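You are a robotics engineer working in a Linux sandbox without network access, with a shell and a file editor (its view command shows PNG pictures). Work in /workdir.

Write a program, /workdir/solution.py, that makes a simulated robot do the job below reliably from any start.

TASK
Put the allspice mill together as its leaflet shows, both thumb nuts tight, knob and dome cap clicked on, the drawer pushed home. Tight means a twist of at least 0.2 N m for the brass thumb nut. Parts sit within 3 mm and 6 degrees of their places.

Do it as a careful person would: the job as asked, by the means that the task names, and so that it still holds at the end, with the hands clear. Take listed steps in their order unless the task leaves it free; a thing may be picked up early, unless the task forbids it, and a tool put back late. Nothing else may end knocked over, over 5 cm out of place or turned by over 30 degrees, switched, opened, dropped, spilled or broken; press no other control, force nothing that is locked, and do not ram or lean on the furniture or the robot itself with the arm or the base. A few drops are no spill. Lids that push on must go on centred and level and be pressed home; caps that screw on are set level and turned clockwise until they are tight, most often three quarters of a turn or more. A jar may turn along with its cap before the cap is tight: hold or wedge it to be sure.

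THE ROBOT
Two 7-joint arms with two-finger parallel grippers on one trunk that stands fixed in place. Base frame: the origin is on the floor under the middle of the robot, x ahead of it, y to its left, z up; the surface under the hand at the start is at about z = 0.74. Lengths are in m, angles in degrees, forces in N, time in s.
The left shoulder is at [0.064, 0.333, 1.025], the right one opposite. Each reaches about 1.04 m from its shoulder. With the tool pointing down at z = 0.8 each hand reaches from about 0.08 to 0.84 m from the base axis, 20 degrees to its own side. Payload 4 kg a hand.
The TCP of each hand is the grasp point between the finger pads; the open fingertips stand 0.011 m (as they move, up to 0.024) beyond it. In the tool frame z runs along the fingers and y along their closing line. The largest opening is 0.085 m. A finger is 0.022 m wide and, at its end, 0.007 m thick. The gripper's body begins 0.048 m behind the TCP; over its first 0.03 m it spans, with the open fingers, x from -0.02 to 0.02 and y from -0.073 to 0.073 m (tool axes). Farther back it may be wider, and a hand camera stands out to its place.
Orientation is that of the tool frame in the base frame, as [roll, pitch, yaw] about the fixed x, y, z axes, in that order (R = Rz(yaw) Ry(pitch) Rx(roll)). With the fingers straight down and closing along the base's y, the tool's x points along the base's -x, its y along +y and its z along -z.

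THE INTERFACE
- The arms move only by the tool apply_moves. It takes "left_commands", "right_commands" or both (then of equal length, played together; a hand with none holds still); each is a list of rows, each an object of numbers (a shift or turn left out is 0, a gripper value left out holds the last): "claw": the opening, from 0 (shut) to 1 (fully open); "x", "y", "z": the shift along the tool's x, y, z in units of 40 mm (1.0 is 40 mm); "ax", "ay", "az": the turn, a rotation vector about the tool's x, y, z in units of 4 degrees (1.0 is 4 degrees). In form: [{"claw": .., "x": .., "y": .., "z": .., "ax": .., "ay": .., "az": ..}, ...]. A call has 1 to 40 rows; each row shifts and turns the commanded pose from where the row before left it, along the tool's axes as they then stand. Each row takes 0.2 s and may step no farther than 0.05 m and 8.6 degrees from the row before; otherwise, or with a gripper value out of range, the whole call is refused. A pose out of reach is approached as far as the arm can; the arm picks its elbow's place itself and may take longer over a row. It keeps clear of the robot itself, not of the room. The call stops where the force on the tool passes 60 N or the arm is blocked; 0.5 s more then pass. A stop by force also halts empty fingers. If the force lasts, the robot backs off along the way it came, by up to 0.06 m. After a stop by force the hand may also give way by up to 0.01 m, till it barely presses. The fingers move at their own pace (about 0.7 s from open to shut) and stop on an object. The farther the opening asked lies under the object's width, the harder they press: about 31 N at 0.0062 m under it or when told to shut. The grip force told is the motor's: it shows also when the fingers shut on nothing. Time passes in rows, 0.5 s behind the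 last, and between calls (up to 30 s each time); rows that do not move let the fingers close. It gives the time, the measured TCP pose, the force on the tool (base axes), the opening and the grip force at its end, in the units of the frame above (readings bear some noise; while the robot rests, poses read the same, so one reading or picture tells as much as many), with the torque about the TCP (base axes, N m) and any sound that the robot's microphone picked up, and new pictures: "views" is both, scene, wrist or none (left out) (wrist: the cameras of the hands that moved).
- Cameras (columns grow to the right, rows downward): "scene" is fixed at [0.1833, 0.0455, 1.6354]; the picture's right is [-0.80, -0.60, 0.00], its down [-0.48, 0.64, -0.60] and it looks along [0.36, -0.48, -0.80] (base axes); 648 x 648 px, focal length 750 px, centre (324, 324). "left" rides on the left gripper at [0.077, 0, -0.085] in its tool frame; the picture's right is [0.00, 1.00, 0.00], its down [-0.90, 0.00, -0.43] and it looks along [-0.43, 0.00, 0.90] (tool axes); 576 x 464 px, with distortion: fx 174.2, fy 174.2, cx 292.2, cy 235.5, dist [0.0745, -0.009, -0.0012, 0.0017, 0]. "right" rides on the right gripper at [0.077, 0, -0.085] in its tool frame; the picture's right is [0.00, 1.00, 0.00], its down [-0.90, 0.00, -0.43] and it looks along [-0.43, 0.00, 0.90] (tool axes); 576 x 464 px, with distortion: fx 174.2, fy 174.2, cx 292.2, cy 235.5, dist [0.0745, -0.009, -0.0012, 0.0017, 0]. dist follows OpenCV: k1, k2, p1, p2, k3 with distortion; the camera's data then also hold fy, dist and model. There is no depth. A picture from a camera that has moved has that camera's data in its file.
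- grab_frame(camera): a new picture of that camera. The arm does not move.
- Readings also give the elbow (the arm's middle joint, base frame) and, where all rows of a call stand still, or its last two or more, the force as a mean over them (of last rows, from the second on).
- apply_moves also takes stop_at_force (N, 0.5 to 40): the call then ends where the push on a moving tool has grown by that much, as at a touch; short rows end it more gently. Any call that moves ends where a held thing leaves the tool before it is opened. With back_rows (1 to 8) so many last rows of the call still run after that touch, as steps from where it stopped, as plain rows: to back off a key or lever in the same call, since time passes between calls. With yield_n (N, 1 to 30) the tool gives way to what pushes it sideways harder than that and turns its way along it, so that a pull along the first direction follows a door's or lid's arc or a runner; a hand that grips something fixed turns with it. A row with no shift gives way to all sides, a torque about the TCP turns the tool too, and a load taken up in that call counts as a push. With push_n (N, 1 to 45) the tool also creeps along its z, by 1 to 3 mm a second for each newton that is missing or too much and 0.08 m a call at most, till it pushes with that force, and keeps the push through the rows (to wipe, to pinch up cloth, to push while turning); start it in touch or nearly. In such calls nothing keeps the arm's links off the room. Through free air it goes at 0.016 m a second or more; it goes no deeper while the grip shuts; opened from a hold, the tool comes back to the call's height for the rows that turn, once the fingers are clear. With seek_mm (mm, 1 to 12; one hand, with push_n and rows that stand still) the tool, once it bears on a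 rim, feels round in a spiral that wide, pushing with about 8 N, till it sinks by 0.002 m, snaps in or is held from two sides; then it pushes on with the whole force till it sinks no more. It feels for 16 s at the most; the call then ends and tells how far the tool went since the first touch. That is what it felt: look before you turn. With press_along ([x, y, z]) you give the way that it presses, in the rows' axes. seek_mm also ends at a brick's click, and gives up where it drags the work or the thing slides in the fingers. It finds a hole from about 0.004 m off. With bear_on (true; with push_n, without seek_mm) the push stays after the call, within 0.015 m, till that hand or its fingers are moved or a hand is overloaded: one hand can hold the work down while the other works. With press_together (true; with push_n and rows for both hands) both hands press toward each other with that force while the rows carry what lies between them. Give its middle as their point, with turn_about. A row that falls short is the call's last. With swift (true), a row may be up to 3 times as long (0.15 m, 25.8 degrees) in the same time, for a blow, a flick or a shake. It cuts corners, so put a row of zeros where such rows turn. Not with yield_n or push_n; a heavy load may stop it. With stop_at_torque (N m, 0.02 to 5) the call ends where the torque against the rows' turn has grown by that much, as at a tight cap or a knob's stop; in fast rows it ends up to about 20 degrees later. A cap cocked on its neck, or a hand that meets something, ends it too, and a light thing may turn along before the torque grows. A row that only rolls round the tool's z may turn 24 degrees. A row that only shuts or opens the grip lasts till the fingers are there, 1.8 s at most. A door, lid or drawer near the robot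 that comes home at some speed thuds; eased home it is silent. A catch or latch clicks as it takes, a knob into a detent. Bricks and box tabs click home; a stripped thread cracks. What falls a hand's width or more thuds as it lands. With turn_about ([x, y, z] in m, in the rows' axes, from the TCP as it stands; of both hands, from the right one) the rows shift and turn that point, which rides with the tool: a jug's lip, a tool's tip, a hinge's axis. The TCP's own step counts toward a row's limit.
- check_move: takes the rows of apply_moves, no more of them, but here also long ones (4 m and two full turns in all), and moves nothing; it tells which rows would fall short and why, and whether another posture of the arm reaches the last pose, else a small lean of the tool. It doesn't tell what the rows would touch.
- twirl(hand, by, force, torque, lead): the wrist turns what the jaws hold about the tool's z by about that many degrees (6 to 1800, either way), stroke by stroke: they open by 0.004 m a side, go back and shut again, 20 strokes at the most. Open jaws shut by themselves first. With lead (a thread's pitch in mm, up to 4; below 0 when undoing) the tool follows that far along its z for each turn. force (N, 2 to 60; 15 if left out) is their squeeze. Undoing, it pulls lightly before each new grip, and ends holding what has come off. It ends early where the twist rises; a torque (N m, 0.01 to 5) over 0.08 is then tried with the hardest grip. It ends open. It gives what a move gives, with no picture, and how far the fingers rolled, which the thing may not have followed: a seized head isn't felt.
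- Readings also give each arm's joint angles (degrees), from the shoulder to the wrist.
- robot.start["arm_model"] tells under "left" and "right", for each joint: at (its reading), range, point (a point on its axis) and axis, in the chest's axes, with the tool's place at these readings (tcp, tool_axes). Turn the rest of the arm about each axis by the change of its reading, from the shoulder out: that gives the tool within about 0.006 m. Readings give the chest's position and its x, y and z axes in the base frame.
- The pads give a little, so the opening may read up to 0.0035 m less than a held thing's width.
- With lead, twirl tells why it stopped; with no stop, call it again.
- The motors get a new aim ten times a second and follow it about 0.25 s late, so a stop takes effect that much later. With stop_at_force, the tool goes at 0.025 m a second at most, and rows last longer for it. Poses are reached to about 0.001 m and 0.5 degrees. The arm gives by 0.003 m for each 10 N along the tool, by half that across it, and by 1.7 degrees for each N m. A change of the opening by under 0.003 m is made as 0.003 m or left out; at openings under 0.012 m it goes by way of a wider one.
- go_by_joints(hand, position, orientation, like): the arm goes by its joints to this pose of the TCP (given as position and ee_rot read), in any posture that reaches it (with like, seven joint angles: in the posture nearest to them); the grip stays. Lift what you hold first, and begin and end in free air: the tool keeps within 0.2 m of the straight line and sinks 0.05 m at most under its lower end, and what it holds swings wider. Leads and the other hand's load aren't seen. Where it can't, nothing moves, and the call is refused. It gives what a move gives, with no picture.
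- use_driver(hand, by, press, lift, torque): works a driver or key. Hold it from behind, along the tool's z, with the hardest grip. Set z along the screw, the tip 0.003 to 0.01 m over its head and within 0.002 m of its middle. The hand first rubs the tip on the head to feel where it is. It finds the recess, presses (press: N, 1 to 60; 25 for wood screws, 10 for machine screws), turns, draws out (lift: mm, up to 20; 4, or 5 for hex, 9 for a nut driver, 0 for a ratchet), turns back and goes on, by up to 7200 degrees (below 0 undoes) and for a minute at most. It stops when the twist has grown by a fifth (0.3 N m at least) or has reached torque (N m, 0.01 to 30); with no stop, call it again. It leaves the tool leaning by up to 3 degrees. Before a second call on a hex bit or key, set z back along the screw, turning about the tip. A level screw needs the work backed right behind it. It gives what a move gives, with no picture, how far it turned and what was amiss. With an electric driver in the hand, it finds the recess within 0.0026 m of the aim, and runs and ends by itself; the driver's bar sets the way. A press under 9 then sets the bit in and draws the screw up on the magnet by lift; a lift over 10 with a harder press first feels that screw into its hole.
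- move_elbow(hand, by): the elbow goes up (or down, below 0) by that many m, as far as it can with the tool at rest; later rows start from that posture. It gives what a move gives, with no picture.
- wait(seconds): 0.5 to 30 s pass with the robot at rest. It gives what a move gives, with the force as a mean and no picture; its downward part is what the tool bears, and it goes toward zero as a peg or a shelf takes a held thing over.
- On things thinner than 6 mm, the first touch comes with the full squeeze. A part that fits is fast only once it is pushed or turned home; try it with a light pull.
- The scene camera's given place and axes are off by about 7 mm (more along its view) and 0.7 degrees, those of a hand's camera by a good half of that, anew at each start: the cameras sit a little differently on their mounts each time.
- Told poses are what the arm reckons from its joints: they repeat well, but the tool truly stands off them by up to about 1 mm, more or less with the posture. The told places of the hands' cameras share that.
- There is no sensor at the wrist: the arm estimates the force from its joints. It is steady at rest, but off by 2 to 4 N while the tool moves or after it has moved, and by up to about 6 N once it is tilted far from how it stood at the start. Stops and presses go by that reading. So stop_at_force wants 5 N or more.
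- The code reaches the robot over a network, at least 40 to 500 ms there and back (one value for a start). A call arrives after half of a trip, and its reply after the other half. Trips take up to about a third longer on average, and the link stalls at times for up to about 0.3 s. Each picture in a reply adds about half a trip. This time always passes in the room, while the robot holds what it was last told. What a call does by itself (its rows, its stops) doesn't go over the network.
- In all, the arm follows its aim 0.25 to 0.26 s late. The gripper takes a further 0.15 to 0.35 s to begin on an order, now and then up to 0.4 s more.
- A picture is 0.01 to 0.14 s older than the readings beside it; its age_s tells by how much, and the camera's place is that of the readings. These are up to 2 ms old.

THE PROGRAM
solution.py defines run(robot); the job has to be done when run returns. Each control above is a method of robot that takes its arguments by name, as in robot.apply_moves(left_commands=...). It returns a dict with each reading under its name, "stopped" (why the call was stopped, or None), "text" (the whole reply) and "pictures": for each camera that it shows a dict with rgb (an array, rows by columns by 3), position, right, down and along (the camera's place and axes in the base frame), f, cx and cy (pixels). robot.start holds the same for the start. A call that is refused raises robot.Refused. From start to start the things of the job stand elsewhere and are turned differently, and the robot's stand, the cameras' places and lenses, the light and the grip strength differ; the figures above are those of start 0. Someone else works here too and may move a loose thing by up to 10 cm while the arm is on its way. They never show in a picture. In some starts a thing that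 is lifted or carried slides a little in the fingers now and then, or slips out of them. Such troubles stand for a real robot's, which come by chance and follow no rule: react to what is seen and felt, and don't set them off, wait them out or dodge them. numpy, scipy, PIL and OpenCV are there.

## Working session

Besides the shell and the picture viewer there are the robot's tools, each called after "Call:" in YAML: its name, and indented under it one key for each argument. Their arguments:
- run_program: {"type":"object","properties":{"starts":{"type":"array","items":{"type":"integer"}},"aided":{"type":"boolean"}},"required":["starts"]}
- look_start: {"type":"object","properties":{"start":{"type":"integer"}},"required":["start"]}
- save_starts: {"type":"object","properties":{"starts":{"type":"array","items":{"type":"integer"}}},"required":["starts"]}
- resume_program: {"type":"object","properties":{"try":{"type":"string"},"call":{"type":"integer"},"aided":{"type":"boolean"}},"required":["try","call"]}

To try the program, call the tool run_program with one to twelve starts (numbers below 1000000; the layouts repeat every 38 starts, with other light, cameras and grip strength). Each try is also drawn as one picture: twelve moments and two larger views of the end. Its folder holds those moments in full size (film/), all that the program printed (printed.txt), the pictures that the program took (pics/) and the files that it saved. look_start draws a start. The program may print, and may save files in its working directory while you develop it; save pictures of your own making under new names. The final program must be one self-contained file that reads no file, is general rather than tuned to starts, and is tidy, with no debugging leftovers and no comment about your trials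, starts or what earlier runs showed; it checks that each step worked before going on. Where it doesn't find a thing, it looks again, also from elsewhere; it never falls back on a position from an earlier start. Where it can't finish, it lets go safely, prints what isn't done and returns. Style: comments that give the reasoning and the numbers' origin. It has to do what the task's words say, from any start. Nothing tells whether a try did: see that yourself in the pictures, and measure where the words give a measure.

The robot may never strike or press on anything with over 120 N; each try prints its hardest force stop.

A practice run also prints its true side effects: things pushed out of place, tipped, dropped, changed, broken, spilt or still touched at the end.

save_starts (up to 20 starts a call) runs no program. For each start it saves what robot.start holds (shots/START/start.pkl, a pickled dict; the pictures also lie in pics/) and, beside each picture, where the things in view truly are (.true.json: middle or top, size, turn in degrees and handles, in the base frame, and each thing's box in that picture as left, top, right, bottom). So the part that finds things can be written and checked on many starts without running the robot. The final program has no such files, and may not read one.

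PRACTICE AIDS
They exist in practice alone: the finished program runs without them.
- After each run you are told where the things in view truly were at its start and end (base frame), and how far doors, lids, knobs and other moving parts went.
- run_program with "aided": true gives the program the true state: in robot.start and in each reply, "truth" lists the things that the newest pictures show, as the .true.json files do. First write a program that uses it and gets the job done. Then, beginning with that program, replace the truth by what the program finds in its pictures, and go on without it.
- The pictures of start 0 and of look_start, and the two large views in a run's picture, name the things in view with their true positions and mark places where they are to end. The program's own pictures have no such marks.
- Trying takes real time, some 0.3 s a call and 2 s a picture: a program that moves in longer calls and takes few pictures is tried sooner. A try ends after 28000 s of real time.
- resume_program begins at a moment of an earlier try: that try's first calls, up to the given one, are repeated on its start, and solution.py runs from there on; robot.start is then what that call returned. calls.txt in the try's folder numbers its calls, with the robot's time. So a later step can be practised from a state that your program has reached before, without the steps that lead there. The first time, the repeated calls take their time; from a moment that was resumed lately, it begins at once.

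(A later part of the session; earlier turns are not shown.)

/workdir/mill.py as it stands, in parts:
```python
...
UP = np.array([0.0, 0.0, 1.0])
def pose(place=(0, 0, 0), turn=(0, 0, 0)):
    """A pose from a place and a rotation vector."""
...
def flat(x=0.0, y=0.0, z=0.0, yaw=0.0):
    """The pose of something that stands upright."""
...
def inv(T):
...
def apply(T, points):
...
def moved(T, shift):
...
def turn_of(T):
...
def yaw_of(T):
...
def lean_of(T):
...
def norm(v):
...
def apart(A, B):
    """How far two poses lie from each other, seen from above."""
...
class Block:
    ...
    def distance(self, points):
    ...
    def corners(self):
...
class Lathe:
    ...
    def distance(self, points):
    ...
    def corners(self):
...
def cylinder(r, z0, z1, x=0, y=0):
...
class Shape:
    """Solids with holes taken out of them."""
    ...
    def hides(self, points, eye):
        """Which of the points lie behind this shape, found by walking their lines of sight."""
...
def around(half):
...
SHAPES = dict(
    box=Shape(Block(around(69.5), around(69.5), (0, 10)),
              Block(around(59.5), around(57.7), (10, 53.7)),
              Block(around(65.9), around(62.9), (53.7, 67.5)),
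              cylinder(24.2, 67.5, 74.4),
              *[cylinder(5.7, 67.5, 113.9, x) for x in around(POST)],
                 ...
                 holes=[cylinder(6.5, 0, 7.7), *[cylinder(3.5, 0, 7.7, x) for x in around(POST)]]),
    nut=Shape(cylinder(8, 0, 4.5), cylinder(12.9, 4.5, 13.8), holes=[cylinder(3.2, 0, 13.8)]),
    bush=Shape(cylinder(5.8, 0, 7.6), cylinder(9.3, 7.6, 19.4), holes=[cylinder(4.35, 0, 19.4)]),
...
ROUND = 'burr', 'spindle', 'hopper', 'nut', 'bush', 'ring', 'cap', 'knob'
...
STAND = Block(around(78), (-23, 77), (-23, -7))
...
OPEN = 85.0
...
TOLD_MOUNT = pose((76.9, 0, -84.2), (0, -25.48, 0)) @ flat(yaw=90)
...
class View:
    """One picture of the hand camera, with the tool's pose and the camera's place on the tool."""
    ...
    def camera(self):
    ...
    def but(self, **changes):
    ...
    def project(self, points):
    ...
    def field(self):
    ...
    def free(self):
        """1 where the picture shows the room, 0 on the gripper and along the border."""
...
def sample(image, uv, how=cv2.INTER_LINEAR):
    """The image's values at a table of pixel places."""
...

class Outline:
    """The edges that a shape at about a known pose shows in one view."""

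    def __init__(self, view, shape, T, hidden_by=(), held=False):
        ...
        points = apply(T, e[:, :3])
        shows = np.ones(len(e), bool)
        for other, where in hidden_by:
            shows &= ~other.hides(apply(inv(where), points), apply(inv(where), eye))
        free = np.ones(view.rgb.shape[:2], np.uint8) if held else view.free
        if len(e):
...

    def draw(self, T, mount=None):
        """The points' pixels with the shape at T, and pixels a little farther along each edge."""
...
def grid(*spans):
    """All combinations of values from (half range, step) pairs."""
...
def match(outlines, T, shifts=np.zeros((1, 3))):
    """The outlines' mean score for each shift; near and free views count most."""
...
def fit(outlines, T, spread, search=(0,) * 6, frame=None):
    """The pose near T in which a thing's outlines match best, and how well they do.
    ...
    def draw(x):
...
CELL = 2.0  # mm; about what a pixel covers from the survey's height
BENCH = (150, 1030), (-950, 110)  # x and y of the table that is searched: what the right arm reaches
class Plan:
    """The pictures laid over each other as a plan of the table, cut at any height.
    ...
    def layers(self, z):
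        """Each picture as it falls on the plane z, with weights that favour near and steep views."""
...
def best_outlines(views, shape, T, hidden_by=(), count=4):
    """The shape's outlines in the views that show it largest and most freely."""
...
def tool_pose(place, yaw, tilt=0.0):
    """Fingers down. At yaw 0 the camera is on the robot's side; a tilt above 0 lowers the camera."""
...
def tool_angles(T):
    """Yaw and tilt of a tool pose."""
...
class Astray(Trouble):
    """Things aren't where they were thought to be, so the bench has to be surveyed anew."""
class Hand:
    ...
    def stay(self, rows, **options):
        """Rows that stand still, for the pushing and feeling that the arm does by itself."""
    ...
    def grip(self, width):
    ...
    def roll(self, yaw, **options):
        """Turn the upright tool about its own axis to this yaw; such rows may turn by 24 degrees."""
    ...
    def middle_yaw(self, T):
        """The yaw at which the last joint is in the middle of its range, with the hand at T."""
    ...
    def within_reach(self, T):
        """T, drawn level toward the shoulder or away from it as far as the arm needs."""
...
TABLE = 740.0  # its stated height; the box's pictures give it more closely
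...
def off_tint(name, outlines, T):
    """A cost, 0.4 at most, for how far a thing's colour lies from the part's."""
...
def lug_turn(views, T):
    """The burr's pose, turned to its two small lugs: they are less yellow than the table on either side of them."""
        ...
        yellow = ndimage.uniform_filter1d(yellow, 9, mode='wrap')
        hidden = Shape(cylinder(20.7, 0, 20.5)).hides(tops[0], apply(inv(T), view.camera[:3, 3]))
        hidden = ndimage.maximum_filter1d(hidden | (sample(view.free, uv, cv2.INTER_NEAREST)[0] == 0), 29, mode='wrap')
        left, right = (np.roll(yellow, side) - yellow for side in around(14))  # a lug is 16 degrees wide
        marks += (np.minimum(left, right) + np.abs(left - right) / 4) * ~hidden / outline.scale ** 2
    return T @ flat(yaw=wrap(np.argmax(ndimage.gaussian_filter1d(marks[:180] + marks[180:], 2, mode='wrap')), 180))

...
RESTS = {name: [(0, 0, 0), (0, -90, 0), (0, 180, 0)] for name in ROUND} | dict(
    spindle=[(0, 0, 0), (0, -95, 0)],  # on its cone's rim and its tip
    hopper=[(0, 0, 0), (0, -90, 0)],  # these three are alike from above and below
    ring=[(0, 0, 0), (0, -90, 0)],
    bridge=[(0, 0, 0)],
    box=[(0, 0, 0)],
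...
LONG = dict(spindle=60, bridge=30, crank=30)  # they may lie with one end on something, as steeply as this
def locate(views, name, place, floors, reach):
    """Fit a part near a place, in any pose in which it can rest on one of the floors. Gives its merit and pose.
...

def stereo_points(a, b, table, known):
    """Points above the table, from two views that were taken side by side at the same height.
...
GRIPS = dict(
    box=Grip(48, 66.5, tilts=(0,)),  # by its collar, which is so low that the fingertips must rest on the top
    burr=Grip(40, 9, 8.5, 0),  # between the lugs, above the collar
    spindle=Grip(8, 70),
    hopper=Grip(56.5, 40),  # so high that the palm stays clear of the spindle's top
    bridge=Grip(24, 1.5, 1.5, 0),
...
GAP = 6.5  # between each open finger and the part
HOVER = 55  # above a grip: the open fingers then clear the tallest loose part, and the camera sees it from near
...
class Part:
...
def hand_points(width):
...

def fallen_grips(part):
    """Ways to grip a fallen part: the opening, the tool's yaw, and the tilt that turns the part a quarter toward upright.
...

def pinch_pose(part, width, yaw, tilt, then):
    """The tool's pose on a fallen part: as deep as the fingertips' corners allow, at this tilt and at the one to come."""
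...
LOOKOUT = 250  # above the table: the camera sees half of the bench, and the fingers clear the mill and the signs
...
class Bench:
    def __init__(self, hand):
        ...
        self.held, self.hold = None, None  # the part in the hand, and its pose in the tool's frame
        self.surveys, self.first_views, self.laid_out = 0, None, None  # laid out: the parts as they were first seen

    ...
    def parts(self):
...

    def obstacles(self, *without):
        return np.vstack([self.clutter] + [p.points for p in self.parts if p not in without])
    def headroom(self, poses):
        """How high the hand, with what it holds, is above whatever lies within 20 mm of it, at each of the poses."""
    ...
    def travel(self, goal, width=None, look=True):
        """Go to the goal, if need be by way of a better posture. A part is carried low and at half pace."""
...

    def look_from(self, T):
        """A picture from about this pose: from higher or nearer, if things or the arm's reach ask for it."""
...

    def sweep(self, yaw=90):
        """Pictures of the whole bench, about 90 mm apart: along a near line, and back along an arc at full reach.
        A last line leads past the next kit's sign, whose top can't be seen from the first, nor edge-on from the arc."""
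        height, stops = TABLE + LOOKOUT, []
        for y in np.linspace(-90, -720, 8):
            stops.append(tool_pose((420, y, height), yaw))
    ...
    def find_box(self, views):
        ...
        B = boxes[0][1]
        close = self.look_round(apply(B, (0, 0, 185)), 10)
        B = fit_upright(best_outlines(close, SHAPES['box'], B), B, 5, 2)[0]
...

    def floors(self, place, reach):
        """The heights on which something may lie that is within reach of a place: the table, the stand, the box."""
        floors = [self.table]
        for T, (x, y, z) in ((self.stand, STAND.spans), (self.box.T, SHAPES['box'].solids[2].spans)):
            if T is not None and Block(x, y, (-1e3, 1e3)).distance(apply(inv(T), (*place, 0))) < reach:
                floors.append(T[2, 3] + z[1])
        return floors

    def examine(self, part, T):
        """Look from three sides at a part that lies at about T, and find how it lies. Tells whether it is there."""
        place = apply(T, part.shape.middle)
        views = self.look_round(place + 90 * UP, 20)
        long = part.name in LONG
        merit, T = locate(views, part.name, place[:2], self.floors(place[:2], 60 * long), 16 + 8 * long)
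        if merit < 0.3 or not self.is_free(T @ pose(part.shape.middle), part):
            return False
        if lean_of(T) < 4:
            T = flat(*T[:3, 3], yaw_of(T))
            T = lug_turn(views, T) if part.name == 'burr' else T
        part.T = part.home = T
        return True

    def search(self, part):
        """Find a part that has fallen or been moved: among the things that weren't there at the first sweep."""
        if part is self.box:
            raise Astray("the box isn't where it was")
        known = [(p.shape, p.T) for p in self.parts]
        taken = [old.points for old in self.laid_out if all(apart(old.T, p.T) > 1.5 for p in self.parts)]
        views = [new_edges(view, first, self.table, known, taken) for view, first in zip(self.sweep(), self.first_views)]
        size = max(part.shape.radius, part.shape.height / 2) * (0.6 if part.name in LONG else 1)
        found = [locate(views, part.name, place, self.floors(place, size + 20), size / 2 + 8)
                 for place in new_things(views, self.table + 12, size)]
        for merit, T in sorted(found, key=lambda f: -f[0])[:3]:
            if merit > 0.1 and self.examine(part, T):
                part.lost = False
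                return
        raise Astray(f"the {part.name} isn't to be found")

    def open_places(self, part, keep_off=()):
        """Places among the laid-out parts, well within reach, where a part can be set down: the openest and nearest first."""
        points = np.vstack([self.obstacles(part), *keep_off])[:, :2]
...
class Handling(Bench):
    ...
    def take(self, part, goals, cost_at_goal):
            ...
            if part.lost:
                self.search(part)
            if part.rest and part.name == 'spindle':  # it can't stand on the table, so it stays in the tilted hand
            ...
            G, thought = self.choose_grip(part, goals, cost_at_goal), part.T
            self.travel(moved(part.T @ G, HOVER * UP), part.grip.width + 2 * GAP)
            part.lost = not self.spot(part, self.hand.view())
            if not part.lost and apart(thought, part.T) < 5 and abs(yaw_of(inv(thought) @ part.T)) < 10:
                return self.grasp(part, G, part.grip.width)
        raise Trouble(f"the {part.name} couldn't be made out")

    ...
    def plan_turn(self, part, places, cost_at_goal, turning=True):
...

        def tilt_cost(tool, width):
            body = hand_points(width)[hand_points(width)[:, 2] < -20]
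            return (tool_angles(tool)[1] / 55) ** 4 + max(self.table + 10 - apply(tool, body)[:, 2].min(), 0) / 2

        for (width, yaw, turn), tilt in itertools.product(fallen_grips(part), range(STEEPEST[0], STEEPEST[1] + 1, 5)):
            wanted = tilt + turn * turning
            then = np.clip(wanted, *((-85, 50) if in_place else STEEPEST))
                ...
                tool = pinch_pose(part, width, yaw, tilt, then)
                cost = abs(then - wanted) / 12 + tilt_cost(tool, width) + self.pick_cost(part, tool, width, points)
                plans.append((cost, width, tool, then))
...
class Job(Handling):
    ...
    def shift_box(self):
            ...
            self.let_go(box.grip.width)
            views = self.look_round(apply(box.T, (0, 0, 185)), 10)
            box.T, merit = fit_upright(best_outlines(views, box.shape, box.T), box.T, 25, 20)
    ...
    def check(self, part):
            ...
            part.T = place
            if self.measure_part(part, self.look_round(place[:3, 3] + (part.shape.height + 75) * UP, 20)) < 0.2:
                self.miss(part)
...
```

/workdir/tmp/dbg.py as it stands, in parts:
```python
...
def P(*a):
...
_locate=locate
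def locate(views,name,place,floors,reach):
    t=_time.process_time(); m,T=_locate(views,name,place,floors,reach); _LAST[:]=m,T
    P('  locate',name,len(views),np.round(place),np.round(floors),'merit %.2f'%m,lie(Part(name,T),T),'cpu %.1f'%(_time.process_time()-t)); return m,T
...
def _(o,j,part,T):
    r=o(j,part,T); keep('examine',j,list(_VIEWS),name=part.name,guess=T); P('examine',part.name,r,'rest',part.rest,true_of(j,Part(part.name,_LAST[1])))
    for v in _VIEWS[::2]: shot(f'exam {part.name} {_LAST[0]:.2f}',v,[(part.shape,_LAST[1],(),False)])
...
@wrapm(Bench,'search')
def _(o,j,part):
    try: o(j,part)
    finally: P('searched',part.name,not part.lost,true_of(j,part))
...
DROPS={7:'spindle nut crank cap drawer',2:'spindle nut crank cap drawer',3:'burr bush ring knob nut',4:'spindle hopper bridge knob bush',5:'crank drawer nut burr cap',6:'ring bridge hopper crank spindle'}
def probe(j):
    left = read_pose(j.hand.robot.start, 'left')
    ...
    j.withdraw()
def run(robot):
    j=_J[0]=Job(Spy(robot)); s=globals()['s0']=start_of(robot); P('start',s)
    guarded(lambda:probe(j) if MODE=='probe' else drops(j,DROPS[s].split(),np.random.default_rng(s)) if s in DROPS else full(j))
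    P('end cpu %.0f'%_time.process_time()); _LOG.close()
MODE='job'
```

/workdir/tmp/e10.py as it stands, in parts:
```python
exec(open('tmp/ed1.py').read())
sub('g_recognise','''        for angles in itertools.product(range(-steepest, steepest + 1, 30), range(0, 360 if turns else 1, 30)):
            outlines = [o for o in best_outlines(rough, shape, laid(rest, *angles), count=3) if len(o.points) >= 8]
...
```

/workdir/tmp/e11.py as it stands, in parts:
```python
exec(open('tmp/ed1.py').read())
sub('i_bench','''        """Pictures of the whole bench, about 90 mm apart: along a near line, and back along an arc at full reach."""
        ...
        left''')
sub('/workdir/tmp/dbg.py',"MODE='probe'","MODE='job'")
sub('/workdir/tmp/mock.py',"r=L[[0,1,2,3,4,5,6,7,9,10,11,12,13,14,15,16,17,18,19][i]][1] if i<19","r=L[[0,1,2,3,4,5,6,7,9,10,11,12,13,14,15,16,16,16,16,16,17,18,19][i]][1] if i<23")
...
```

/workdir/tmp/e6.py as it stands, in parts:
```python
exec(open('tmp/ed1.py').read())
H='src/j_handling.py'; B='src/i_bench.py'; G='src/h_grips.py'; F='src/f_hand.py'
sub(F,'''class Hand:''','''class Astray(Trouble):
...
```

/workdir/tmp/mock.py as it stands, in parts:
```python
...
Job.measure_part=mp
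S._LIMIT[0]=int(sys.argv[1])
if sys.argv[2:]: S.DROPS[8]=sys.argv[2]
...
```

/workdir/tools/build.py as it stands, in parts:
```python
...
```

```bash
cd /workdir && export OMP_NUM_THREADS=1 OPENBLAS_NUM_THREADS=1 && cat >> tools/rp.py <<'E'
NAMES={'walnut mill box':'box','ring burr':'burr','burr spindle':'spindle','copper hopper':'hopper','iron bridge':'bridge','brass bush':'bush','red grind ring':'ring','steel crank':'crank','catch drawer':'drawer','brass thumb nut':'nut','black dome cap':'cap','walnut crank knob':'knob'}
def unpack(d):
    v=View.__new__(View); v.__dict__.update(d); v.rgb=cv2.imdecode(v.rgb,1); return v
def records(pattern,tag):
    for fn in sorted(glob.glob(f'/workdir/runs/{pattern}/views.pkl')):
        with open(fn,'rb') as h:
            while True:
                try: d=pickle.load(h)
                except Exception: break
                if d['tag']==tag: d['run']=fn.split('/')[-2]; yield d
def truth_near(d,name,place):
    c=[t for t in d['truth'] if NAMES.get(t['name'])==name]
    return min(c,key=lambda t:norm(np.array(t['centre'][:2])*1000-place[:2]))
def crop(v,point,shapes=(),mm=60,size=212,tag=''):
    c=v.project(np.array(point,float)); s=size/(mm*v.focal[0]/norm(v.camera[:3,3]-point)); M=np.array([[s,0,size/2-c[0]*s],[0,s,size/2-c[1]*s]])
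    im=cv2.warpAffine(v.rgb[...,::-1].copy(),M,(size,size),flags=cv2.INTER_CUBIC); im=(255*(im/255.)**0.7).astype(np.uint8)
    for (shape,T),col in zip(shapes,((0,255,0),(255,0,255))):
        o=Outline(v,shape,T)
        if len(o.points):
            for p in o.draw(T)[0]@M[:,:2].T+M[:,2]: cv2.circle(im,(int(p[0]*4),int(p[1]*4)),3,col,-1,cv2.LINE_AA,2)
    cv2.putText(im,tag,(3,12),0,0.4,(255,255,255),1,cv2.LINE_AA); return im
def sheet(ims,cols,fn='/workdir/tmp/m.png'):
    ims=list(ims)
    while len(ims)%cols: ims.append(ims[0]*0)
    cv2.imwrite(fn,np.vstack([np.hstack(ims[i:i+cols]) for i in range(0,len(ims),cols)]))
E
cat > tmp/a3.py <<'E'
exec(open('/workdir/tools/rp.py').read())
R=list(records('02[346]*','examine')); print(len(R)); pickle.dump(R,open('tmp/exam0.pkl','wb'))
ims=[]
for d in R:
    g=apply(d['guess'],SHAPES[d['name']].middle); t=truth_near(d,d['name'],g)
    if d['name'] in('nut','bush') and t['tilt']>20 and d['run']!='023_start56':
        print(d['run'],d['clock'],t)
        ims+=[crop(unpack(v),np.array(t['centre'])*1000,mm=45,tag=f"{d['run']} {d['clock']:.0f}") for v in d['view']]
sheet(ims,6)
E
python3 tmp/a3.py
```

```text
94
023_start1 131.7 {'name': 'brass thumb nut', 'centre': [0.661, -0.585, 0.753], 'size': [0.026, 0.026, 0.014], 'yaw': 131.0, 'tilt': 90, 'foot_top_z': [0.74, 0.766]}
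026_start45 257.4 {'name': 'brass thumb nut', 'centre': [0.535, -0.511, 0.747], 'size': [0.026, 0.026, 0.014], 'yaw': -163.0, 'tilt': 180, 'foot_top_z': [0.74, 0.754]}
026_start45 294.8 {'name': 'brass thumb nut', 'centre': [0.585, -0.585, 0.753], 'size': [0.026, 0.026, 0.014], 'yaw': -116.0, 'tilt': 90, 'foot_top_z': [0.736, 0.77]}
026_start45 324.8 {'name': 'brass thumb nut', 'centre': [0.579, -0.582, 0.753], 'size': [0.026, 0.026, 0.014], 'yaw': -115.0, 'tilt': 90, 'foot_top_z': [0.737, 0.769]}
026_start45 778.5 {'name': 'brass bush', 'centre': [0.712, -0.134, 0.75], 'size': [0.019, 0.019, 0.02], 'yaw': 105.0, 'tilt': 90, 'foot_top_z': [0.737, 0.763]}
026_start45 847.0 {'name': 'brass bush', 'centre': [0.712, -0.134, 0.75], 'size': [0.019, 0.019, 0.02], 'yaw': 105.0, 'tilt': 90, 'foot_top_z': [0.737, 0.763]}
026_start45 881.9 {'name': 'brass bush', 'centre': [0.467, -0.234, 0.75], 'size': [0.019, 0.019, 0.02], 'yaw': -166.0, 'tilt': 90, 'foot_top_z': [0.738, 0.761]}
```

View /workdir/tmp/m.png

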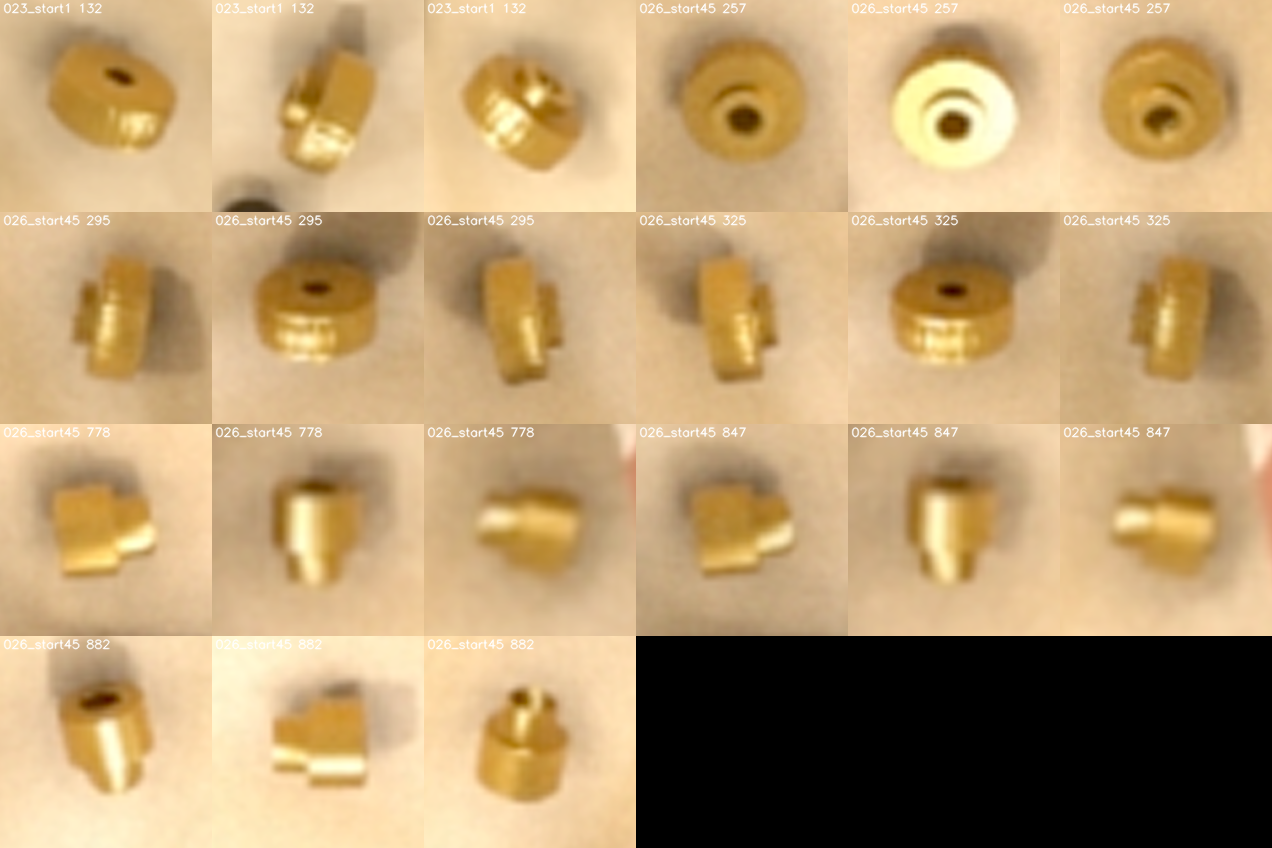

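```bash
cd /workdir && export OMP_NUM_THREADS=1 OPENBLAS_NUM_THREADS=1 && cat > tmp/a4.py <<'E'
exec(open('/workdir/tools/rp.py').read())
R=pickle.load(open('tmp/exam0.pkl','rb'))
def bench(d):
    j=Job(R0()); j.table=d['table']; j.stand=d['stand']
    for n,T,pl,h in d['parts']:
        p=Part(n,T)
        if n=='box': j.box=p
        else: (j.placed if pl else j.loose).append(p)
    return j
R0=type('R0',(),dict(start=pickle.load(open('/workdir/shots/8/start.pkl','rb'))))
for d in R:
    name=d['name']; g=apply(d['guess'],SHAPES[name].middle); t=truth_near(d,name,g); c=np.array(t['centre'])*1000
    if name in('bush','drawer') and t['tilt']>5:
        j=bench(d); vs=[unpack(v) for v in d['view']]
        m,T=locate(vs,name,g[:2],j.floors(g[:2],0),16)
        print(d['run'],round(d['clock']),name,'guess off %.0f'%norm(g[:2]-c[:2]),'truth',c,t['tilt'],'->%.2f'%m,lie(name,T),np.round(j.floors(g[:2],0)),np.round(j.floors(c[:2],0)))
E
python3 tmp/a4.py; python3 tools/lt.py 026_start45 720 920 n | cut -c1-210 | head -40
```

```text
023_start56 592 bush guess off 53 truth [ 611. -149.  750.] 90 ->0.20 mid [ 647.4 -157.6  749.3] lean 93 [740. 756.] [740.]
023_start56 604 bush guess off 24 truth [ 611. -149.  750.] 90 ->0.42 mid [ 611.2 -148.8  749.2] lean 90 [740.] [740.]
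023_start56 704 bush guess off 307 truth [ 611. -149.  750.] 90 ->0.21 mid [ 521.3 -436.   749.2] lean 180 [740. 807.] [740.]
023_start56 716 bush guess off 53 truth [ 611. -149.  750.] 90 ->0.18 mid [ 647.5 -157.3  749.1] lean 94 [740. 756.] [740.]
023_start56 811 bush guess off 57 truth [ 611. -149.  750.] 90 ->0.18 mid [ 647.  -160.5  748.6] lean 94 [740. 756.] [740.]
023_start56 822 bush guess off 25 truth [ 611. -149.  750.] 90 ->0.28 mid [ 613.  -151.   749.3] lean 91 [740.] [740.]
023_start56 924 bush guess off 305 truth [ 611. -149.  750.] 90 ->0.21 mid [ 520.5 -435.9  749.3] lean 180 [740. 807.] [740.]
023_start56 937 bush guess off 53 truth [ 611. -149.  750.] 90 ->0.18 mid [ 646.9 -157.2  748.5] lean 93 [740. 756.] [740.]
023_start56 948 bush guess off 24 truth [ 611. -149.  750.] 90 ->0.44 mid [ 610.9 -148.4  748.9] lean 91 [740.] [740.]
023_start56 1047 bush guess off 53 truth [ 611. -149.  750.] 90 ->0.17 mid [ 646.4 -156.3  748.5] lean 92 [740. 756.] [740.]
026_start45 778 bush guess off 3 truth [ 712. -134.  750.] 90 ->0.33 mid [ 713.8 -137.6  748.8] lean 0 [740.] [740.]
026_start45 847 bush guess off 1 truth [ 712. -134.  750.] 90 ->0.33 mid [ 714.8 -135.8  749.5] lean 180 [740.] [740.]
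026_start45 882 bush guess off 3 truth [ 467. -234.  750.] 90 ->0.50 mid [ 466.2 -234.3  749.1] lean 89 [740.] [740.]
026_start5 310 drawer guess off 5 truth [ 513. -355.  770.] 14 ->0.40 mid [ 508.  -353.9  760.4] lean 177 [740.] [740.]
026_start5 339 drawer guess off 5 truth [ 513. -353.  770.] 14 ->0.43 mid [ 509.8 -354.8  761.4] lean 179 [740.] [740.]
026_start5 374 drawer guess off 26 truth [ 399. -331.  793.] 90 ->0.29 mid [ 398.6 -336.9  792.7] lean 90 [740.] [740.]
026_start5 462 drawer guess off 1 truth [ 399. -331.  793.] 90 ->0.67 mid [ 398.1 -331.   793. ] lean 90 [740.] [740.]
720 TROUBLE the bush slipped out of the fingers
760 locate bush 20 [710. -136.] [740.] merit 0.36 mid [714.9 -135.3 749.6] lean 180 axis 0 yaw 180 cpu 0.6
760 locate bush 20 [574. -174.] [740. 756.] merit 0.17 mid [575.2 -186.9 749.2] lean 0 axis 0 yaw 0 cpu 0.7
760 locate bush 20 [584. -240.] [740. 756.] merit 0.26 mid [570.7 -246.5 749.2] lean 87 axis -85 yaw 98 cpu 0.7
760 locate bush 20 [636. -234.] [740. 756.] merit 0.19 mid [636.1 -233.5 749.3] lean 180 axis 0 yaw 180 cpu 0.7
760 locate bush 20 [188. -254.] [740.] merit 0.04 mid [176. -248. 749.] lean 90 axis 91 yaw 91 cpu 0.5
778 locate bush 3 [715. -135.] [740.] merit 0.33 mid [713.8 -137.6 748.8] lean 0 axis 0 yaw 0 cpu 0.7
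778 examine bush True rest 0 truth [712. -134. 750.] foot 737 yaw 105.0 tilt 90
778 searched bush True truth [712. -134. 750.] foot 737 yaw 105.0 tilt 90
788 spot bush False merit 0.08 moved [0. 0.] 0.0 tool yaw 60 tilt -0 truth [712. -134. 750.] foot 737 yaw 105.0 tilt 90
829 locate bush 20 [710. -136.] [740.] merit 0.37 mid [713. -133.6 748.7] lean 88 axis -86 yaw 92 cpu 0.5
829 locate bush 20 [574. -174.] [740. 756.] merit 0.27 mid [573.3 -179. 749. ] lean 83 axis -84 yaw 98 cpu 0.7
829 locate bush 20 [584. -240.] [740. 756.] merit 0.25 mid [570.4 -246.6 749. ] lean 87 axis -85 yaw 98 cpu 0.6
829 locate bush 20 [636. -234.] [740. 756.] merit 0.18 mid [629.2 -239.7 749. ] lean 92 axis -9 yaw -15 cpu 0.5
829 locate bush 20 [188. -124.] [740.] merit 0.03 mid [187.1 -136.8 749.1] lean 0 axis 0 yaw 0 cpu 0.4
847 locate bush 3 [713. -134.] [740.] merit 0.33 mid [714.8 -135.8 749.5] lean 180 axis 0 yaw 180 cpu 0.7
847 examine bush True rest 2 truth [712. -134. 750.] foot 737 yaw 105.0 tilt 90
847 searched bush True truth [712. -134. 750.] foot 737 yaw 105.0 tilt 90
847 plan bush cost 1.4 pick [715. -153. 762.] [-90. -55.] put [477. -233. 766.] [-166. 35.] cpu 1.2
882 locate bush 3 [464. -234.] [740.] merit 0.50 mid [466.2 -234.3 749.1] lean 89 axis -75 yaw 108 cpu 0.7
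882 examine bush True rest 1 truth [467. -234. 750.] foot 738 yaw -166.0 tilt 90
882 plan bush cost 1.4 pick [470. -248. 763.] [-75. -50.] put [476. -222. 765.] [-165. 35.] cpu 0.3
915 locate bush 3 [463. -225.] [740.] merit 0.79 mid [464.1 -224.5 749.7] lean 0 axis 0 yaw 0 cpu 0.7
915 examine bush True rest 0 truth [464. -225. 750.] foot 740 yaw 120.0 tilt 0
```

```bash
cd /workdir && cat tmp/ed1.py && cat > tmp/e1.py <<'E'
exec(open('tmp/ed1.py').read())
sub('b_parts',"cylinder(8, 0, 4.5), cylinder(12.9, 4.5, 13.8)","cylinder(6.4, 0, 4), cylinder(12.9, 4, 13.8)")

cut('g_recognise',"def locate(","def stereo_points(",'''def locate(views, name, place, floors, reach, known=()):
    """Fit a part near a place, in any pose in which it can rest on one of the floors. Gives its merit and pose.

    All poses are tried roughly first, a long part's in pictures of half the size; the best are then fitted closely."""
    shape, found, leans = SHAPES[name], [], name in LONG
    step, shrunk = 2 + 2 * leans, [view.shrunk(1 + leans) for view in views]
    shifts = np.insert(grid((reach, step), (reach, step)), 2, 0, axis=1)

    def laid(floor, rest, lean, yaw):
        T = flat(*place, 0, yaw) @ pose(turn=(0, lean, 0)) @ pose(turn=rest) @ pose(-shape.middle)
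        return moved(T, (floor - apply(T, shape.points)[:, 2].min()) * UP)

    for floor in floors:
        around_it = Block(*[around(10)] * 3).corners() + (*place, floor + 14)
        rough = [view for view in shrunk if hidden_share(around_it, view.camera[:3, 3], known) < 0.6]
        for rest in RESTS[name]:
            turns = name not in ROUND or abs(pose(turn=rest)[2, 2]) < 0.5
            steepest = LONG.get(name, 0) * turns
            for lean, yaw in itertools.product(range(-steepest, steepest + 1, 10), range(0, 360 if turns else 1, 30)):
                outlines = [o for o in best_outlines(rough, shape, laid(floor, rest, lean, yaw), count=3) if len(o.points) >= 8]
                if outlines:
                    poses = [laid(floor, rest, lean, yaw + finer) for finer, in grid((12 * turns, 6 if leans else 10))]
                    scores = np.array([match(outlines, T, shifts) for T in poses])
                    i, j = np.unravel_index(scores.argmax(), scores.shape)
                    found.append((scores[i, j], moved(poses[i], shifts[j]), turns, floor))
    best = 0.0, flat(*place, floors[0])
    for _, T, turns, floor in sorted(found, key=lambda f: -f[0])[:10]:
        frame = flat(*apply(T, shape.middle), np.degrees(np.arctan2(-T[0, 1], T[1, 1])))
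        outlines = best_outlines(views, shape, T, known, 3)
        spread = (3, 3, 0.5 + 3 * leans, 0, (2 + 4 * leans) * turns, 10 * turns)
        T, merit = fit(outlines, T, spread, (2, 2, 2 * leans, 0, 4 * leans * turns, 4 * turns), frame)
        sunk = max(floors[0] - 1.5 - apply(T, shape.points)[:, 2].min(), 0)  # into the table, which cannot be
        if merit:
            off = off_tint(name, outlines, T) if floor < floors[0] + 30 else 0.1  # tints hold against the pale wood only
            best = max(best, (merit * (1 - off) - sunk / 20, T), key=lambda b: b[0])
    return best


def without_known(view, known):
    """The view without the edges of the known parts."""
    keep = view.free.copy()
    for shape, T in known:
        for u, v in Outline(view, shape, T, [k for k in known if k[1] is not T]).draw(T)[0]:
            cv2.circle(keep, (round(u), round(v)), 2, 0, -1)
    return view.but(field=view.field * keep[..., None])


def without_old(view, earlier, table, taken):
    """The view without the edges that an earlier picture from its place shows.

    `taken` are the points of things that stood in the earlier picture, and have been moved since."""
    old = earlier.field.copy()
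    for points in taken:
        hull = cv2.convexHull(earlier.project(points).astype(np.int32))
        cv2.polylines(cv2.fillConvexPoly(old, hull, 0), [hull], True, 0, 4)
    ground = np.insert(grid((200, 50), (200, 50)) + view.camera[:2, 3], 2, table, axis=1)
    warp = cv2.findHomography(earlier.project(ground), view.project(ground))[0]
    old = cv2.warpPerspective(old, warp, view.free.shape[::-1])
    # An old edge explains one that lies within a pixel of it and runs the same way.
    way = view.field / (norm(view.field) + 1e-3)[..., None]
    explained = np.max([np.sum(way * np.roll(old, shift, (0, 1)), axis=2) for shift in grid((1, 1), (1, 1))], axis=0)
    return view.but(field=view.field * np.clip(1 - 1.5 * explained, 0, 1)[..., None])


def new_things(views, region, z, radius, count):
    """The places in a region at which most of the views' edges fall together on the plane z, within this radius."""
    plan = Plan([view.but(rgb=norm(view.field) ** 2) for view in views], region)
    edges, total = 0, 0.01
    for strength, weight in plan.layers(z):
        edges, total = edges + strength * weight, total + weight
    edges = cv2.GaussianBlur(edges / total, None, 0.7 * radius / CELL)
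    j, i = np.nonzero((edges == ndimage.maximum_filter(edges, int(radius) + 1)) & (edges > 0.1 * edges.max()))
    return [plan.origin + CELL * np.array([i[k], j[k]]) for k in np.argsort(-edges[j, i])[:count]]


''')

sub('d_fit','''class Outline:''','''def hidden(points, eye, things):
    """Which of the points lie behind one of the things, which are pairs of a shape and a pose."""
    behind = np.zeros(len(points), bool)
    for shape, T in things:
        behind |= shape.hides(apply(inv(T), points), apply(inv(T), eye))
    return behind


class Outline:''')
sub('d_fit','''        shows = np.ones(len(e), bool)
        for other, where in hidden_by:
            shows &= ~other.hides(apply(inv(where), points), apply(inv(where), eye))
''','''        shows = ~hidden(points, eye, hidden_by)
''')
sub('g_recognise',"hidden_share(around_it, view.camera[:3, 3], known) < 0.6","hidden(around_it, view.camera[:3, 3], known).mean() < 0.6")
sub('g_recognise','''        hidden = Shape(cylinder(20.7, 0, 20.5)).hides(tops[0], apply(inv(T), view.camera[:3, 3]))
        hidden = ndimage.maximum_filter1d(hidden | (sample(view.free, uv, cv2.INTER_NEAREST)[0] == 0), 29, mode='wrap')''',
'''        unseen = Shape(cylinder(20.7, 0, 20.5)).hides(tops[0], apply(inv(T), view.camera[:3, 3]))
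        unseen = ndimage.maximum_filter1d(unseen | (sample(view.free, uv, cv2.INTER_NEAREST)[0] == 0), 29, mode='wrap')''')
sub('g_recognise',"* ~hidden / outline.scale","* ~unseen / outline.scale")

cut('i_bench',"    def look_from(","    def sweep(",'''    def cleared(self, T):
        """About this pose: higher or nearer, if things or the arm's reach ask for it."""
        for _ in range(3):
            T = self.hand.within_reach(moved(T, max(15 - self.headroom([T])[0], 0) * UP))
        return T

    def look_from(self, T):
        self.travel(self.cleared(T), None if self.held else OPEN)
        return self.hand.view()

    def look_round(self, place, height, backs=(10, 50, -25, -60)):
        """Three pictures of a place, with the camera to three sides of it.

        The hand stands back by the first of `backs`, unless another lets it come lower or see past the mill."""
        middle, around_it = self.hand.middle_yaw(pose(place)), place + Block(*[around(10)] * 3).corners()

        def stand(turn):
            poses = [self.cleared(tool_pose(place + height * UP, middle + turn) @ flat(back)) for back in backs]
            costs = [T[2, 3] + 200 * hidden(around_it, (T @ TOLD_MOUNT)[:3, 3], self.shapes()).mean() for T in poses]
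            return poses[np.argmin(costs + np.abs(np.subtract(backs, backs[0])) / 2)]

        return [self.look_from(stand(turn)) for turn in ((-100, 0, 100) if self.hand.yaw < middle else (100, 0, -100))]

''')
sub('i_bench','''    def obstacles(self, *without):''','''    def shapes(self, *without):
        return [(p.shape, p.T) for p in self.parts if p not in without]

    def obstacles(self, *without):''')
sub('i_bench',"close = self.look_round(apply(B, (0, 0, 185)), 10)","close = self.look_round(B[:3, 3], 185, (10,))")
sub('k_job',"views = self.look_round(apply(box.T, (0, 0, 185)), 10)","views = self.look_round(box.T[:3, 3], 185, (10,))")
sub('k_job',"self.look_round(place[:3, 3] + (part.shape.height + 75) * UP, 20)","self.look_round(place[:3, 3], part.shape.height + 75, (20,))")
cut('i_bench',"    def floors(","    def open_places(",'''    def floors(self, place, reach):
        """The heights on which something may lie that is within reach of a place: the table, the stand, the mill."""
        tops = [(self.stand, STAND), (self.box.T, SHAPES['box'].solids[2])]
        tops += [(p.T, Block(around(66), around(26), (0, p.shape.height))) for p in self.placed if p.name == 'bridge']
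        return [self.table] + [T[2, 3] + top.spans[2][1] for T, top in tops if T is not None
                               and Block(*top.spans[:2], around(1e4)).distance(apply(inv(T), (*place, 0))) < reach]

    def examine(self, part, T):
        """Look from three sides at a part that lies at about T, and find how it lies. Tells whether it is there."""
        place, known, long = apply(T, part.shape.middle), self.shapes(part), part.name in LONG
        views = self.look_round(place, norm(part.rims - part.shape.middle).max() + 40)
        floors, foot = self.floors(place[:2], 10 + 50 * long), apply(T, part.rims)[:, 2].min()
        if foot > self.table + 50 and np.abs(np.subtract(floors, foot)).min() > 3:  # in its seat
            floors.append(foot)
        merit, T = locate([without_known(view, known) for view in views], part.name, place[:2], floors, 16 + 8 * long, known)
        mill = [p for p in (self.box, *self.placed) if p.name != part.name]
        if merit < 0.3 or not self.is_free(T @ pose(part.shape.middle), part, *mill):
            return False
        if lean_of(T) < 4:
            T = flat(*T[:3, 3], yaw_of(T))
            T = lug_turn(views, T) if part.name == 'burr' else T
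        part.T = part.home = T
        return True

    def leads(self, part):
        """Poses in which a lost part may lie, the likeliest first: among the things that weren't there at the first sweep."""
        known = self.shapes()
        taken = [old.points for old in self.laid_out if all(apart(old.T, p.T) > 1.5 for p in self.parts)]
        views = [without_known(without_old(view, first, self.table, taken), known)
                 for view, first in zip(self.sweep(), self.first_views)]
        size = max(part.shape.radius, part.shape.height / 2) * (0.6 if part.name in LONG else 1)
        places, middle = new_things(views, BENCH, self.table + 12, size, 5), self.box.T[:2, 3]
        for floor in self.floors(middle, 0)[1:]:
            places += new_things(views, np.add.outer(middle, around(90)), floor + 12, size, 2)
        found = [locate(views, part.name, place, self.floors(place, size + 20), size / 2 + 8, known) for place in places]
        return [T for merit, T in sorted(found, key=lambda f: -f[0])[:3] if merit > 0.1]

    def search(self, part, goal):
        """Find a part that has fallen or been moved. If it fell above its goal, it may have dropped into it."""
        if part is self.box:
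            raise Astray("the box isn't where it was")
        if not (apart(part.T, goal) < 40 and self.examine(part, goal) or any(self.examine(part, T) for T in self.leads(part))):
            raise Astray(f"the {part.name} isn't to be found")
        part.lost = False

''')
sub('i_bench','''        height, stops = TABLE + LOOKOUT, []
''','''        height, stops, self.sweeps = TABLE + LOOKOUT, [], self.sweeps + 1
        if self.sweeps > 16:
            raise RuntimeError('looking for the parts again and again has led nowhere')
''')
sub('i_bench',"self.surveys, self.first_views, self.laid_out = 0, None, None  # laid out: the parts as they were first seen",
 "self.sweeps = self.surveys = 0\n        self.first_views = self.laid_out = None  # the pictures of the first sweep, and the parts as they stood then")

sub('j_handling',"self.search(part)","self.search(part, goals[0])")
sub('j_handling','''            self.travel(moved(part.T @ G, HOVER * UP), part.grip.width + 2 * GAP)
            part.lost = not self.spot(part, self.hand.view())
            if not part.lost and apart(thought, part.T) < 5 and abs(yaw_of(inv(thought) @ part.T)) < 10:
                return self.grasp(part, G, part.grip.width)
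''','''            above = moved(part.T @ G, HOVER * UP)
            self.travel(above, part.grip.width + 2 * GAP)
            spotted = self.spot(part, self.hand.view())
            # At the mill or on it, one picture may not tell the part from what is around it.
            part.lost = not spotted and (part is self.box or not self.examine(part, part.T))
            turn = 0 if part.name in ROUND and part.grip.closing is None else yaw_of(inv(thought) @ part.T)
            if not part.lost and not part.rest and norm((thought - part.T)[:3, 3]) < 5 and abs(turn) < 10:
                if not spotted:
                    self.travel(above, part.grip.width + 2 * GAP, look=False)
                return self.grasp(part, G, part.grip.width)
''')
sub('j_handling','''        def tilt_cost(tool, width):
            body = hand_points(width)[hand_points(width)[:, 2] < -20]
            return (tool_angles(tool)[1] / 55) ** 4 + max(self.table + 10 - apply(tool, body)[:, 2].min(), 0) / 2

        for (width, yaw, turn), tilt in itertools.product(fallen_grips(part), range''','''        def tilt_cost(tool, width, floor=self.table):
            body = hand_points(width)[hand_points(width)[:, 2] < -20]
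            return (tool_angles(tool)[1] / 55) ** 4 + max(floor + 10 - apply(tool, body)[:, 2].min(), 0) / 2

        for (width, yaw, turn), tilt in itertools.product(fallen_grips(part, turning), range''')
sub('j_handling',"cost = abs(then - wanted) / 12 + tilt_cost(tool, width) + self.pick_cost(part, tool, width, points)",
 "cost = (abs(then - wanted) / 12 + tilt_cost(tool, width, part.points[:, 2].min())\n                        + self.pick_cost(part, tool, width, points))")
sub('j_handling',"wanted = tilt + turn * turning","wanted = tilt + turn")
cut('h_grips',"def fallen_grips(","def pinch_pose(",'''def fallen_grips(part, turning):
    """Ways to grip a fallen part: the opening, the tool's yaw, and the tilt that turns the part a quarter toward upright.

    The pads close level and square to the side that is to come up. A round part that is only to be carried
    can also be taken by its ends, as it has to be when it has rolled against something."""
    upright, quarter = (pose(turn=turn)[2, :3] for turn in RESTS[part.name][:2])
    side = upright if part.rest == 1 else quarter
    width = dict(crank=13.6, drawer=39)[part.name] if part.rest > 2 else GRIPS[part.name].width
    for spin in range(0, 360, 30) if part.name in ROUND and part.rest == 2 else [0]:
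        x, y, z = (part.T @ flat(yaw=spin))[:3, :3] @ side
        heading, lean = np.degrees(np.arctan2(y, x)), np.degrees(np.arccos(z)) * turning
        yield from ((width, heading, lean), (width, heading + 180, -lean))
        if not turning and part.rest == 1 and part.name in ROUND and part.name != 'spindle':
            yield from ((part.shape.height, heading + turn, 0) for turn in around(90))


''')
E
python3 tmp/e1.py && python3 tools/build.py && grep -n "new_edges\|look_round\|\.search(" src/*.py tmp/dbg.py
```

```text
def _p(fn): return fn if '/' in fn else f'/workdir/src/{fn}.py'
def sub(fn, old, new):
    fn=_p(fn); s=open(fn).read()
    assert s.count(old)==1, (fn, s.count(old), old)
    open(fn,'w').write(s.replace(old,new))
def cut(fn, start, end, new):
    fn=_p(fn); s=open(fn).read(); a=s.index(start); b=s.index(end,a) if end else len(s)
    open(fn,'w').write(s[:a]+new+s[b:])Traceback (most recent call last):
  File "/workdir/tmp/e1.py", line 81, in <module>
    sub('d_fit','''class Outline:''','''def hidden(points, eye, things):
    ~~~^^^^^^^^^^^^^^^^^^^^^^^^^^^^^^^^^^^^^^^^^^^^^^^^^^^^^^^^^^^^^^^^^
        """Which of the points lie behind one of the things, which are pairs of a shape and a pose."""
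        ^^^^^^^^^^^^^^^^^^^^^^^^^^^^^^^^^^^^^^^^^^^^^^^^^^^^^^^^^^^^^^^^^^^^^^^^^^^^^^^^^^^^^^^^^^^^^^
    ...<5 lines>...
    
    
    class Outline:''')
    ^^^^^^^^^^^^^^^^^^
  File "<string>", line 4, in sub
AssertionError: ('/workdir/src/d_fit.py', 0, 'class Outline:')
```

```bash
cd /workdir && f=$(grep -l "class Outline" src/*.py | sed 's/src\///;s/.py//') && echo $f && cp tmp/src_ctx8_old/*.py src/ && sed -i "s/sub('d_fit'/sub('$f'/" tmp/e1.py && python3 tmp/e1.py && python3 tools/build.py && grep -n "new_edges\|look_round\|\.search(" src/*.py tmp/dbg.py
```

```text
c_camera
src/i_bench.py:88:    def look_round(self, place, height, backs=(10, 50, -25, -60)):
src/i_bench.py:162:        close = self.look_round(B[:3, 3], 185, (10,))
src/i_bench.py:215:        views = self.look_round(place, norm(part.rims - part.shape.middle).max() + 40)
src/j_handling.py:31:                self.search(part, goals[0])
src/k_job.py:124:            views = self.look_round(box.T[:3, 3], 185, (10,))
src/k_job.py:168:            if self.measure_part(part, self.look_round(place[:3, 3], part.shape.height + 75, (20,))) < 0.2:
tmp/dbg.py:107:@wrapm(Bench,'look_round')
tmp/dbg.py:200:    m=re.search(r'start(\d+)',os.getcwd())
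tmp/dbg.py:213:        j.look_round(np.array([475,-596,875]),20)
tmp/dbg.py:214:        j.travel(tool_pose((430,-400,860),200,-55),look=False); j.look_round(np.array([430,-400,875]),20)
```

```bash
cd /workdir && export OMP_NUM_THREADS=1 OPENBLAS_NUM_THREADS=1 && cat > tmp/e2.py <<'E'
exec(open('tmp/ed1.py').read())
sub('j_handling','''            turn = 0 if part.name in ROUND and part.grip.closing is None else yaw_of(inv(thought) @ part.T)
            if not part.lost and not part.rest and norm((thought - part.T)[:3, 3]) < 5 and abs(turn) < 10:
''','''            change = inv(thought) @ part.T
            if not part.lost and norm(change[:3, 3]) < 5 and norm(turn_of(change)) < 10:
''')
D='/workdir/tmp/dbg.py'
sub(D,'''def locate(views,name,place,floors,reach):
    t=_time.process_time(); m,T=_locate(views,name,place,floors,reach)''','''def locate(views,name,place,floors,reach,known=()):
    t=_time.process_time(); m,T=_locate(views,name,place,floors,reach,known)''')
sub(D,"keep('examine',j,list(_VIEWS),name=part.name,guess=T)","keep('examine',j,list(_VIEWS),name=part.name,guess=T,found=list(_LAST),own=[p is part for p in j.parts])")
sub(D,'''def _(o,j,part):
    try: o(j,part)''','''def _(o,j,part,goal):
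    try: o(j,part,goal)''')
cut(D,"def probe(j):","def run(robot):",'''def truth_of(j,part):
    c=[t for t in _TRUTH.values() if _N.get(t['name'])==part.name]
    return min(c,key=lambda t:norm(np.array(t['centre'][:2])*1000-apply(part.T,part.shape.middle)[:2]))
def recentre(j,part,T):
    part.T=T; t=truth_of(j,part); part.T=moved(T,np.array(t['centre'])*1000-apply(T,part.shape.middle)); return t
def flips(j,rng):
    """Data: turn upright parts onto their sides and heads."""
    j.prepare(); parts=[p for p in j.loose if p.name!='bridge']; rng.shuffle(parts)
    for part in parts:
        try:
            mid=part.shape.middle; F=pose(mid)@pose(turn=(0,180,0))@pose(-mid)
            if part.name in ('spindle','crank','drawer','hopper','ring'):
                place=j.open_places(part)[0]; j.take(part,[flat(*place,j.table)],j.hand.strain)
                tool=tool_pose((*place,j.table+rng.uniform(90,150)+40*(part.name=='spindle')),j.hand.middle_yaw(pose((*place,0)))+rng.uniform(-90,90),rng.choice([-55,-45,35]))
                j.travel(tool,look=False); part.T=j.hand.T@j.hold; j.held=None; j.hand.grip(OPEN); j.hand.stay(12)
                part.lost=True; j.look_from(tool_pose((*place,j.table+250),j.hand.yaw)); t=recentre(j,part,flat(*place,j.table))
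                part.lost=not j.examine(part,moved(part.T,(*rng.uniform(-8,8,2),0)))
                continue
            recentre(j,part,part.T)
            for stroke in range(2):
                part.T=part.T@F; cost,*plan=j.plan_turn(part,*j.open_floor(part))
                if cost>8: part.T=part.T@F; break
                goal=j.grip_fallen(part,*plan); j.travel(moved(goal,25*UP),look=False); j.lower(moved(goal,-3*UP))
                T=part.T=j.hand.T@j.hold@F; j.let_go(part.width); t=recentre(j,part,T); T=part.T
                j.examine(part,moved(T,(*rng.uniform(-8,8,2),0))); P('EXPECT',part.name,lie(part,T),'GOT',lie(part,part.T),'true tilt',t['tilt'])
                if abs(t['tilt']-lean_of(T))>30: break
                if norm(part.T[:3,2]-T[:3,2])>0.5: recentre(j,part,T)
                if part.name in ('cap','knob'): break
        except Trouble as e:
            P('FAILED',part.name,e); j.held=None; j.hand.grip(OPEN)
    j.withdraw()
''')
sub(D,"guarded(lambda:probe(j) if MODE=='probe' else","guarded(lambda:flips(j,np.random.default_rng(int(abs(robot.start['right_position'][0])*1e4))) if MODE=='flips' else")
sub(D,"MODE='job'","MODE='flips'")
E
python3 tmp/e2.py && python3 tools/build.py tmp/dbg.py && sed -i 's/^S._LIMIT\[0\]=int(sys.argv\[1\])/S._LIMIT[0]=int(sys.argv[1])/' tmp/mock.py && timeout 500 python3 tmp/mock.py 260; grep -v "^    #" /tmp/mock/log.txt | cut -c1-200 | tail -25
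```

```text
^^^^^^^^^^^^^^^^^^^^^^
  File "/workdir/solution.py", line 2140, in g
    if (rep.get('clock') or 0)>_LIMIT[0]: raise TimeUp()
                                          ^^^^^^^^^^^^^^
solution.TimeUp

maxrss MB 219.9453125
  File "/workdir/solution.py", line 2226, in _
    _VIEWS[:]=o(j,*a); return list(_VIEWS)
              ~^^^^^^
  File "/workdir/solution.py", line 1259, in look_round
    return [self.look_from(stand(turn)) for turn in ((-100, 0, 100) if self.hand.yaw < middle else (100, 0, -100))]
            ~~~~~~~~~~~~~~^^^^^^^^^^^^^
  File "/workdir/solution.py", line 1245, in look_from
    self.travel(self.cleared(T), None if self.held else OPEN)
    ~~~~~~~~~~~^^^^^^^^^^^^^^^^^^^^^^^^^^^^^^^^^^^^^^^^^^^^^^
  File "/workdir/solution.py", line 1223, in travel
    arrived = hand.through(self.route(goal, pace, margin), pace, width=width, look=look)
  File "/workdir/solution.py", line 820, in through
    return self.follow([T for A, B in zip(corners, corners[1:]) for T in between(A, B, pace + 3, 8.4)], **options)
           ~~~~~~~~~~~^^^^^^^^^^^^^^^^^^^^^^^^^^^^^^^^^^^^^^^^^^^^^^^^^^^^^^^^^^^^^^^^^^^^^^^^^^^^^^^^^^^^^^^^^^^^
  File "/workdir/solution.py", line 724, in follow
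    return self.send(rows_through(start, poses), width, **options)
           ~~~~~~~~~^^^^^^^^^^^^^^^^^^^^^^^^^^^^^^^^^^^^^^^^^^^^^^
  File "/workdir/solution.py", line 709, in send
    self.note(self.robot.apply_moves(right_commands=rows[i:i + 40], **options))
              ~~~~~~~~~~~~~~~~~~~~~~^^^^^^^^^^^^^^^^^^^^^^^^^^^^^^^^^^^^^^^^^^
  File "/workdir/solution.py", line 2140, in g
    if (rep.get('clock') or 0)>_LIMIT[0]: raise TimeUp()
                                          ^^^^^^^^^^^^^^
solution.TimeUp
257 end cpu 44
```

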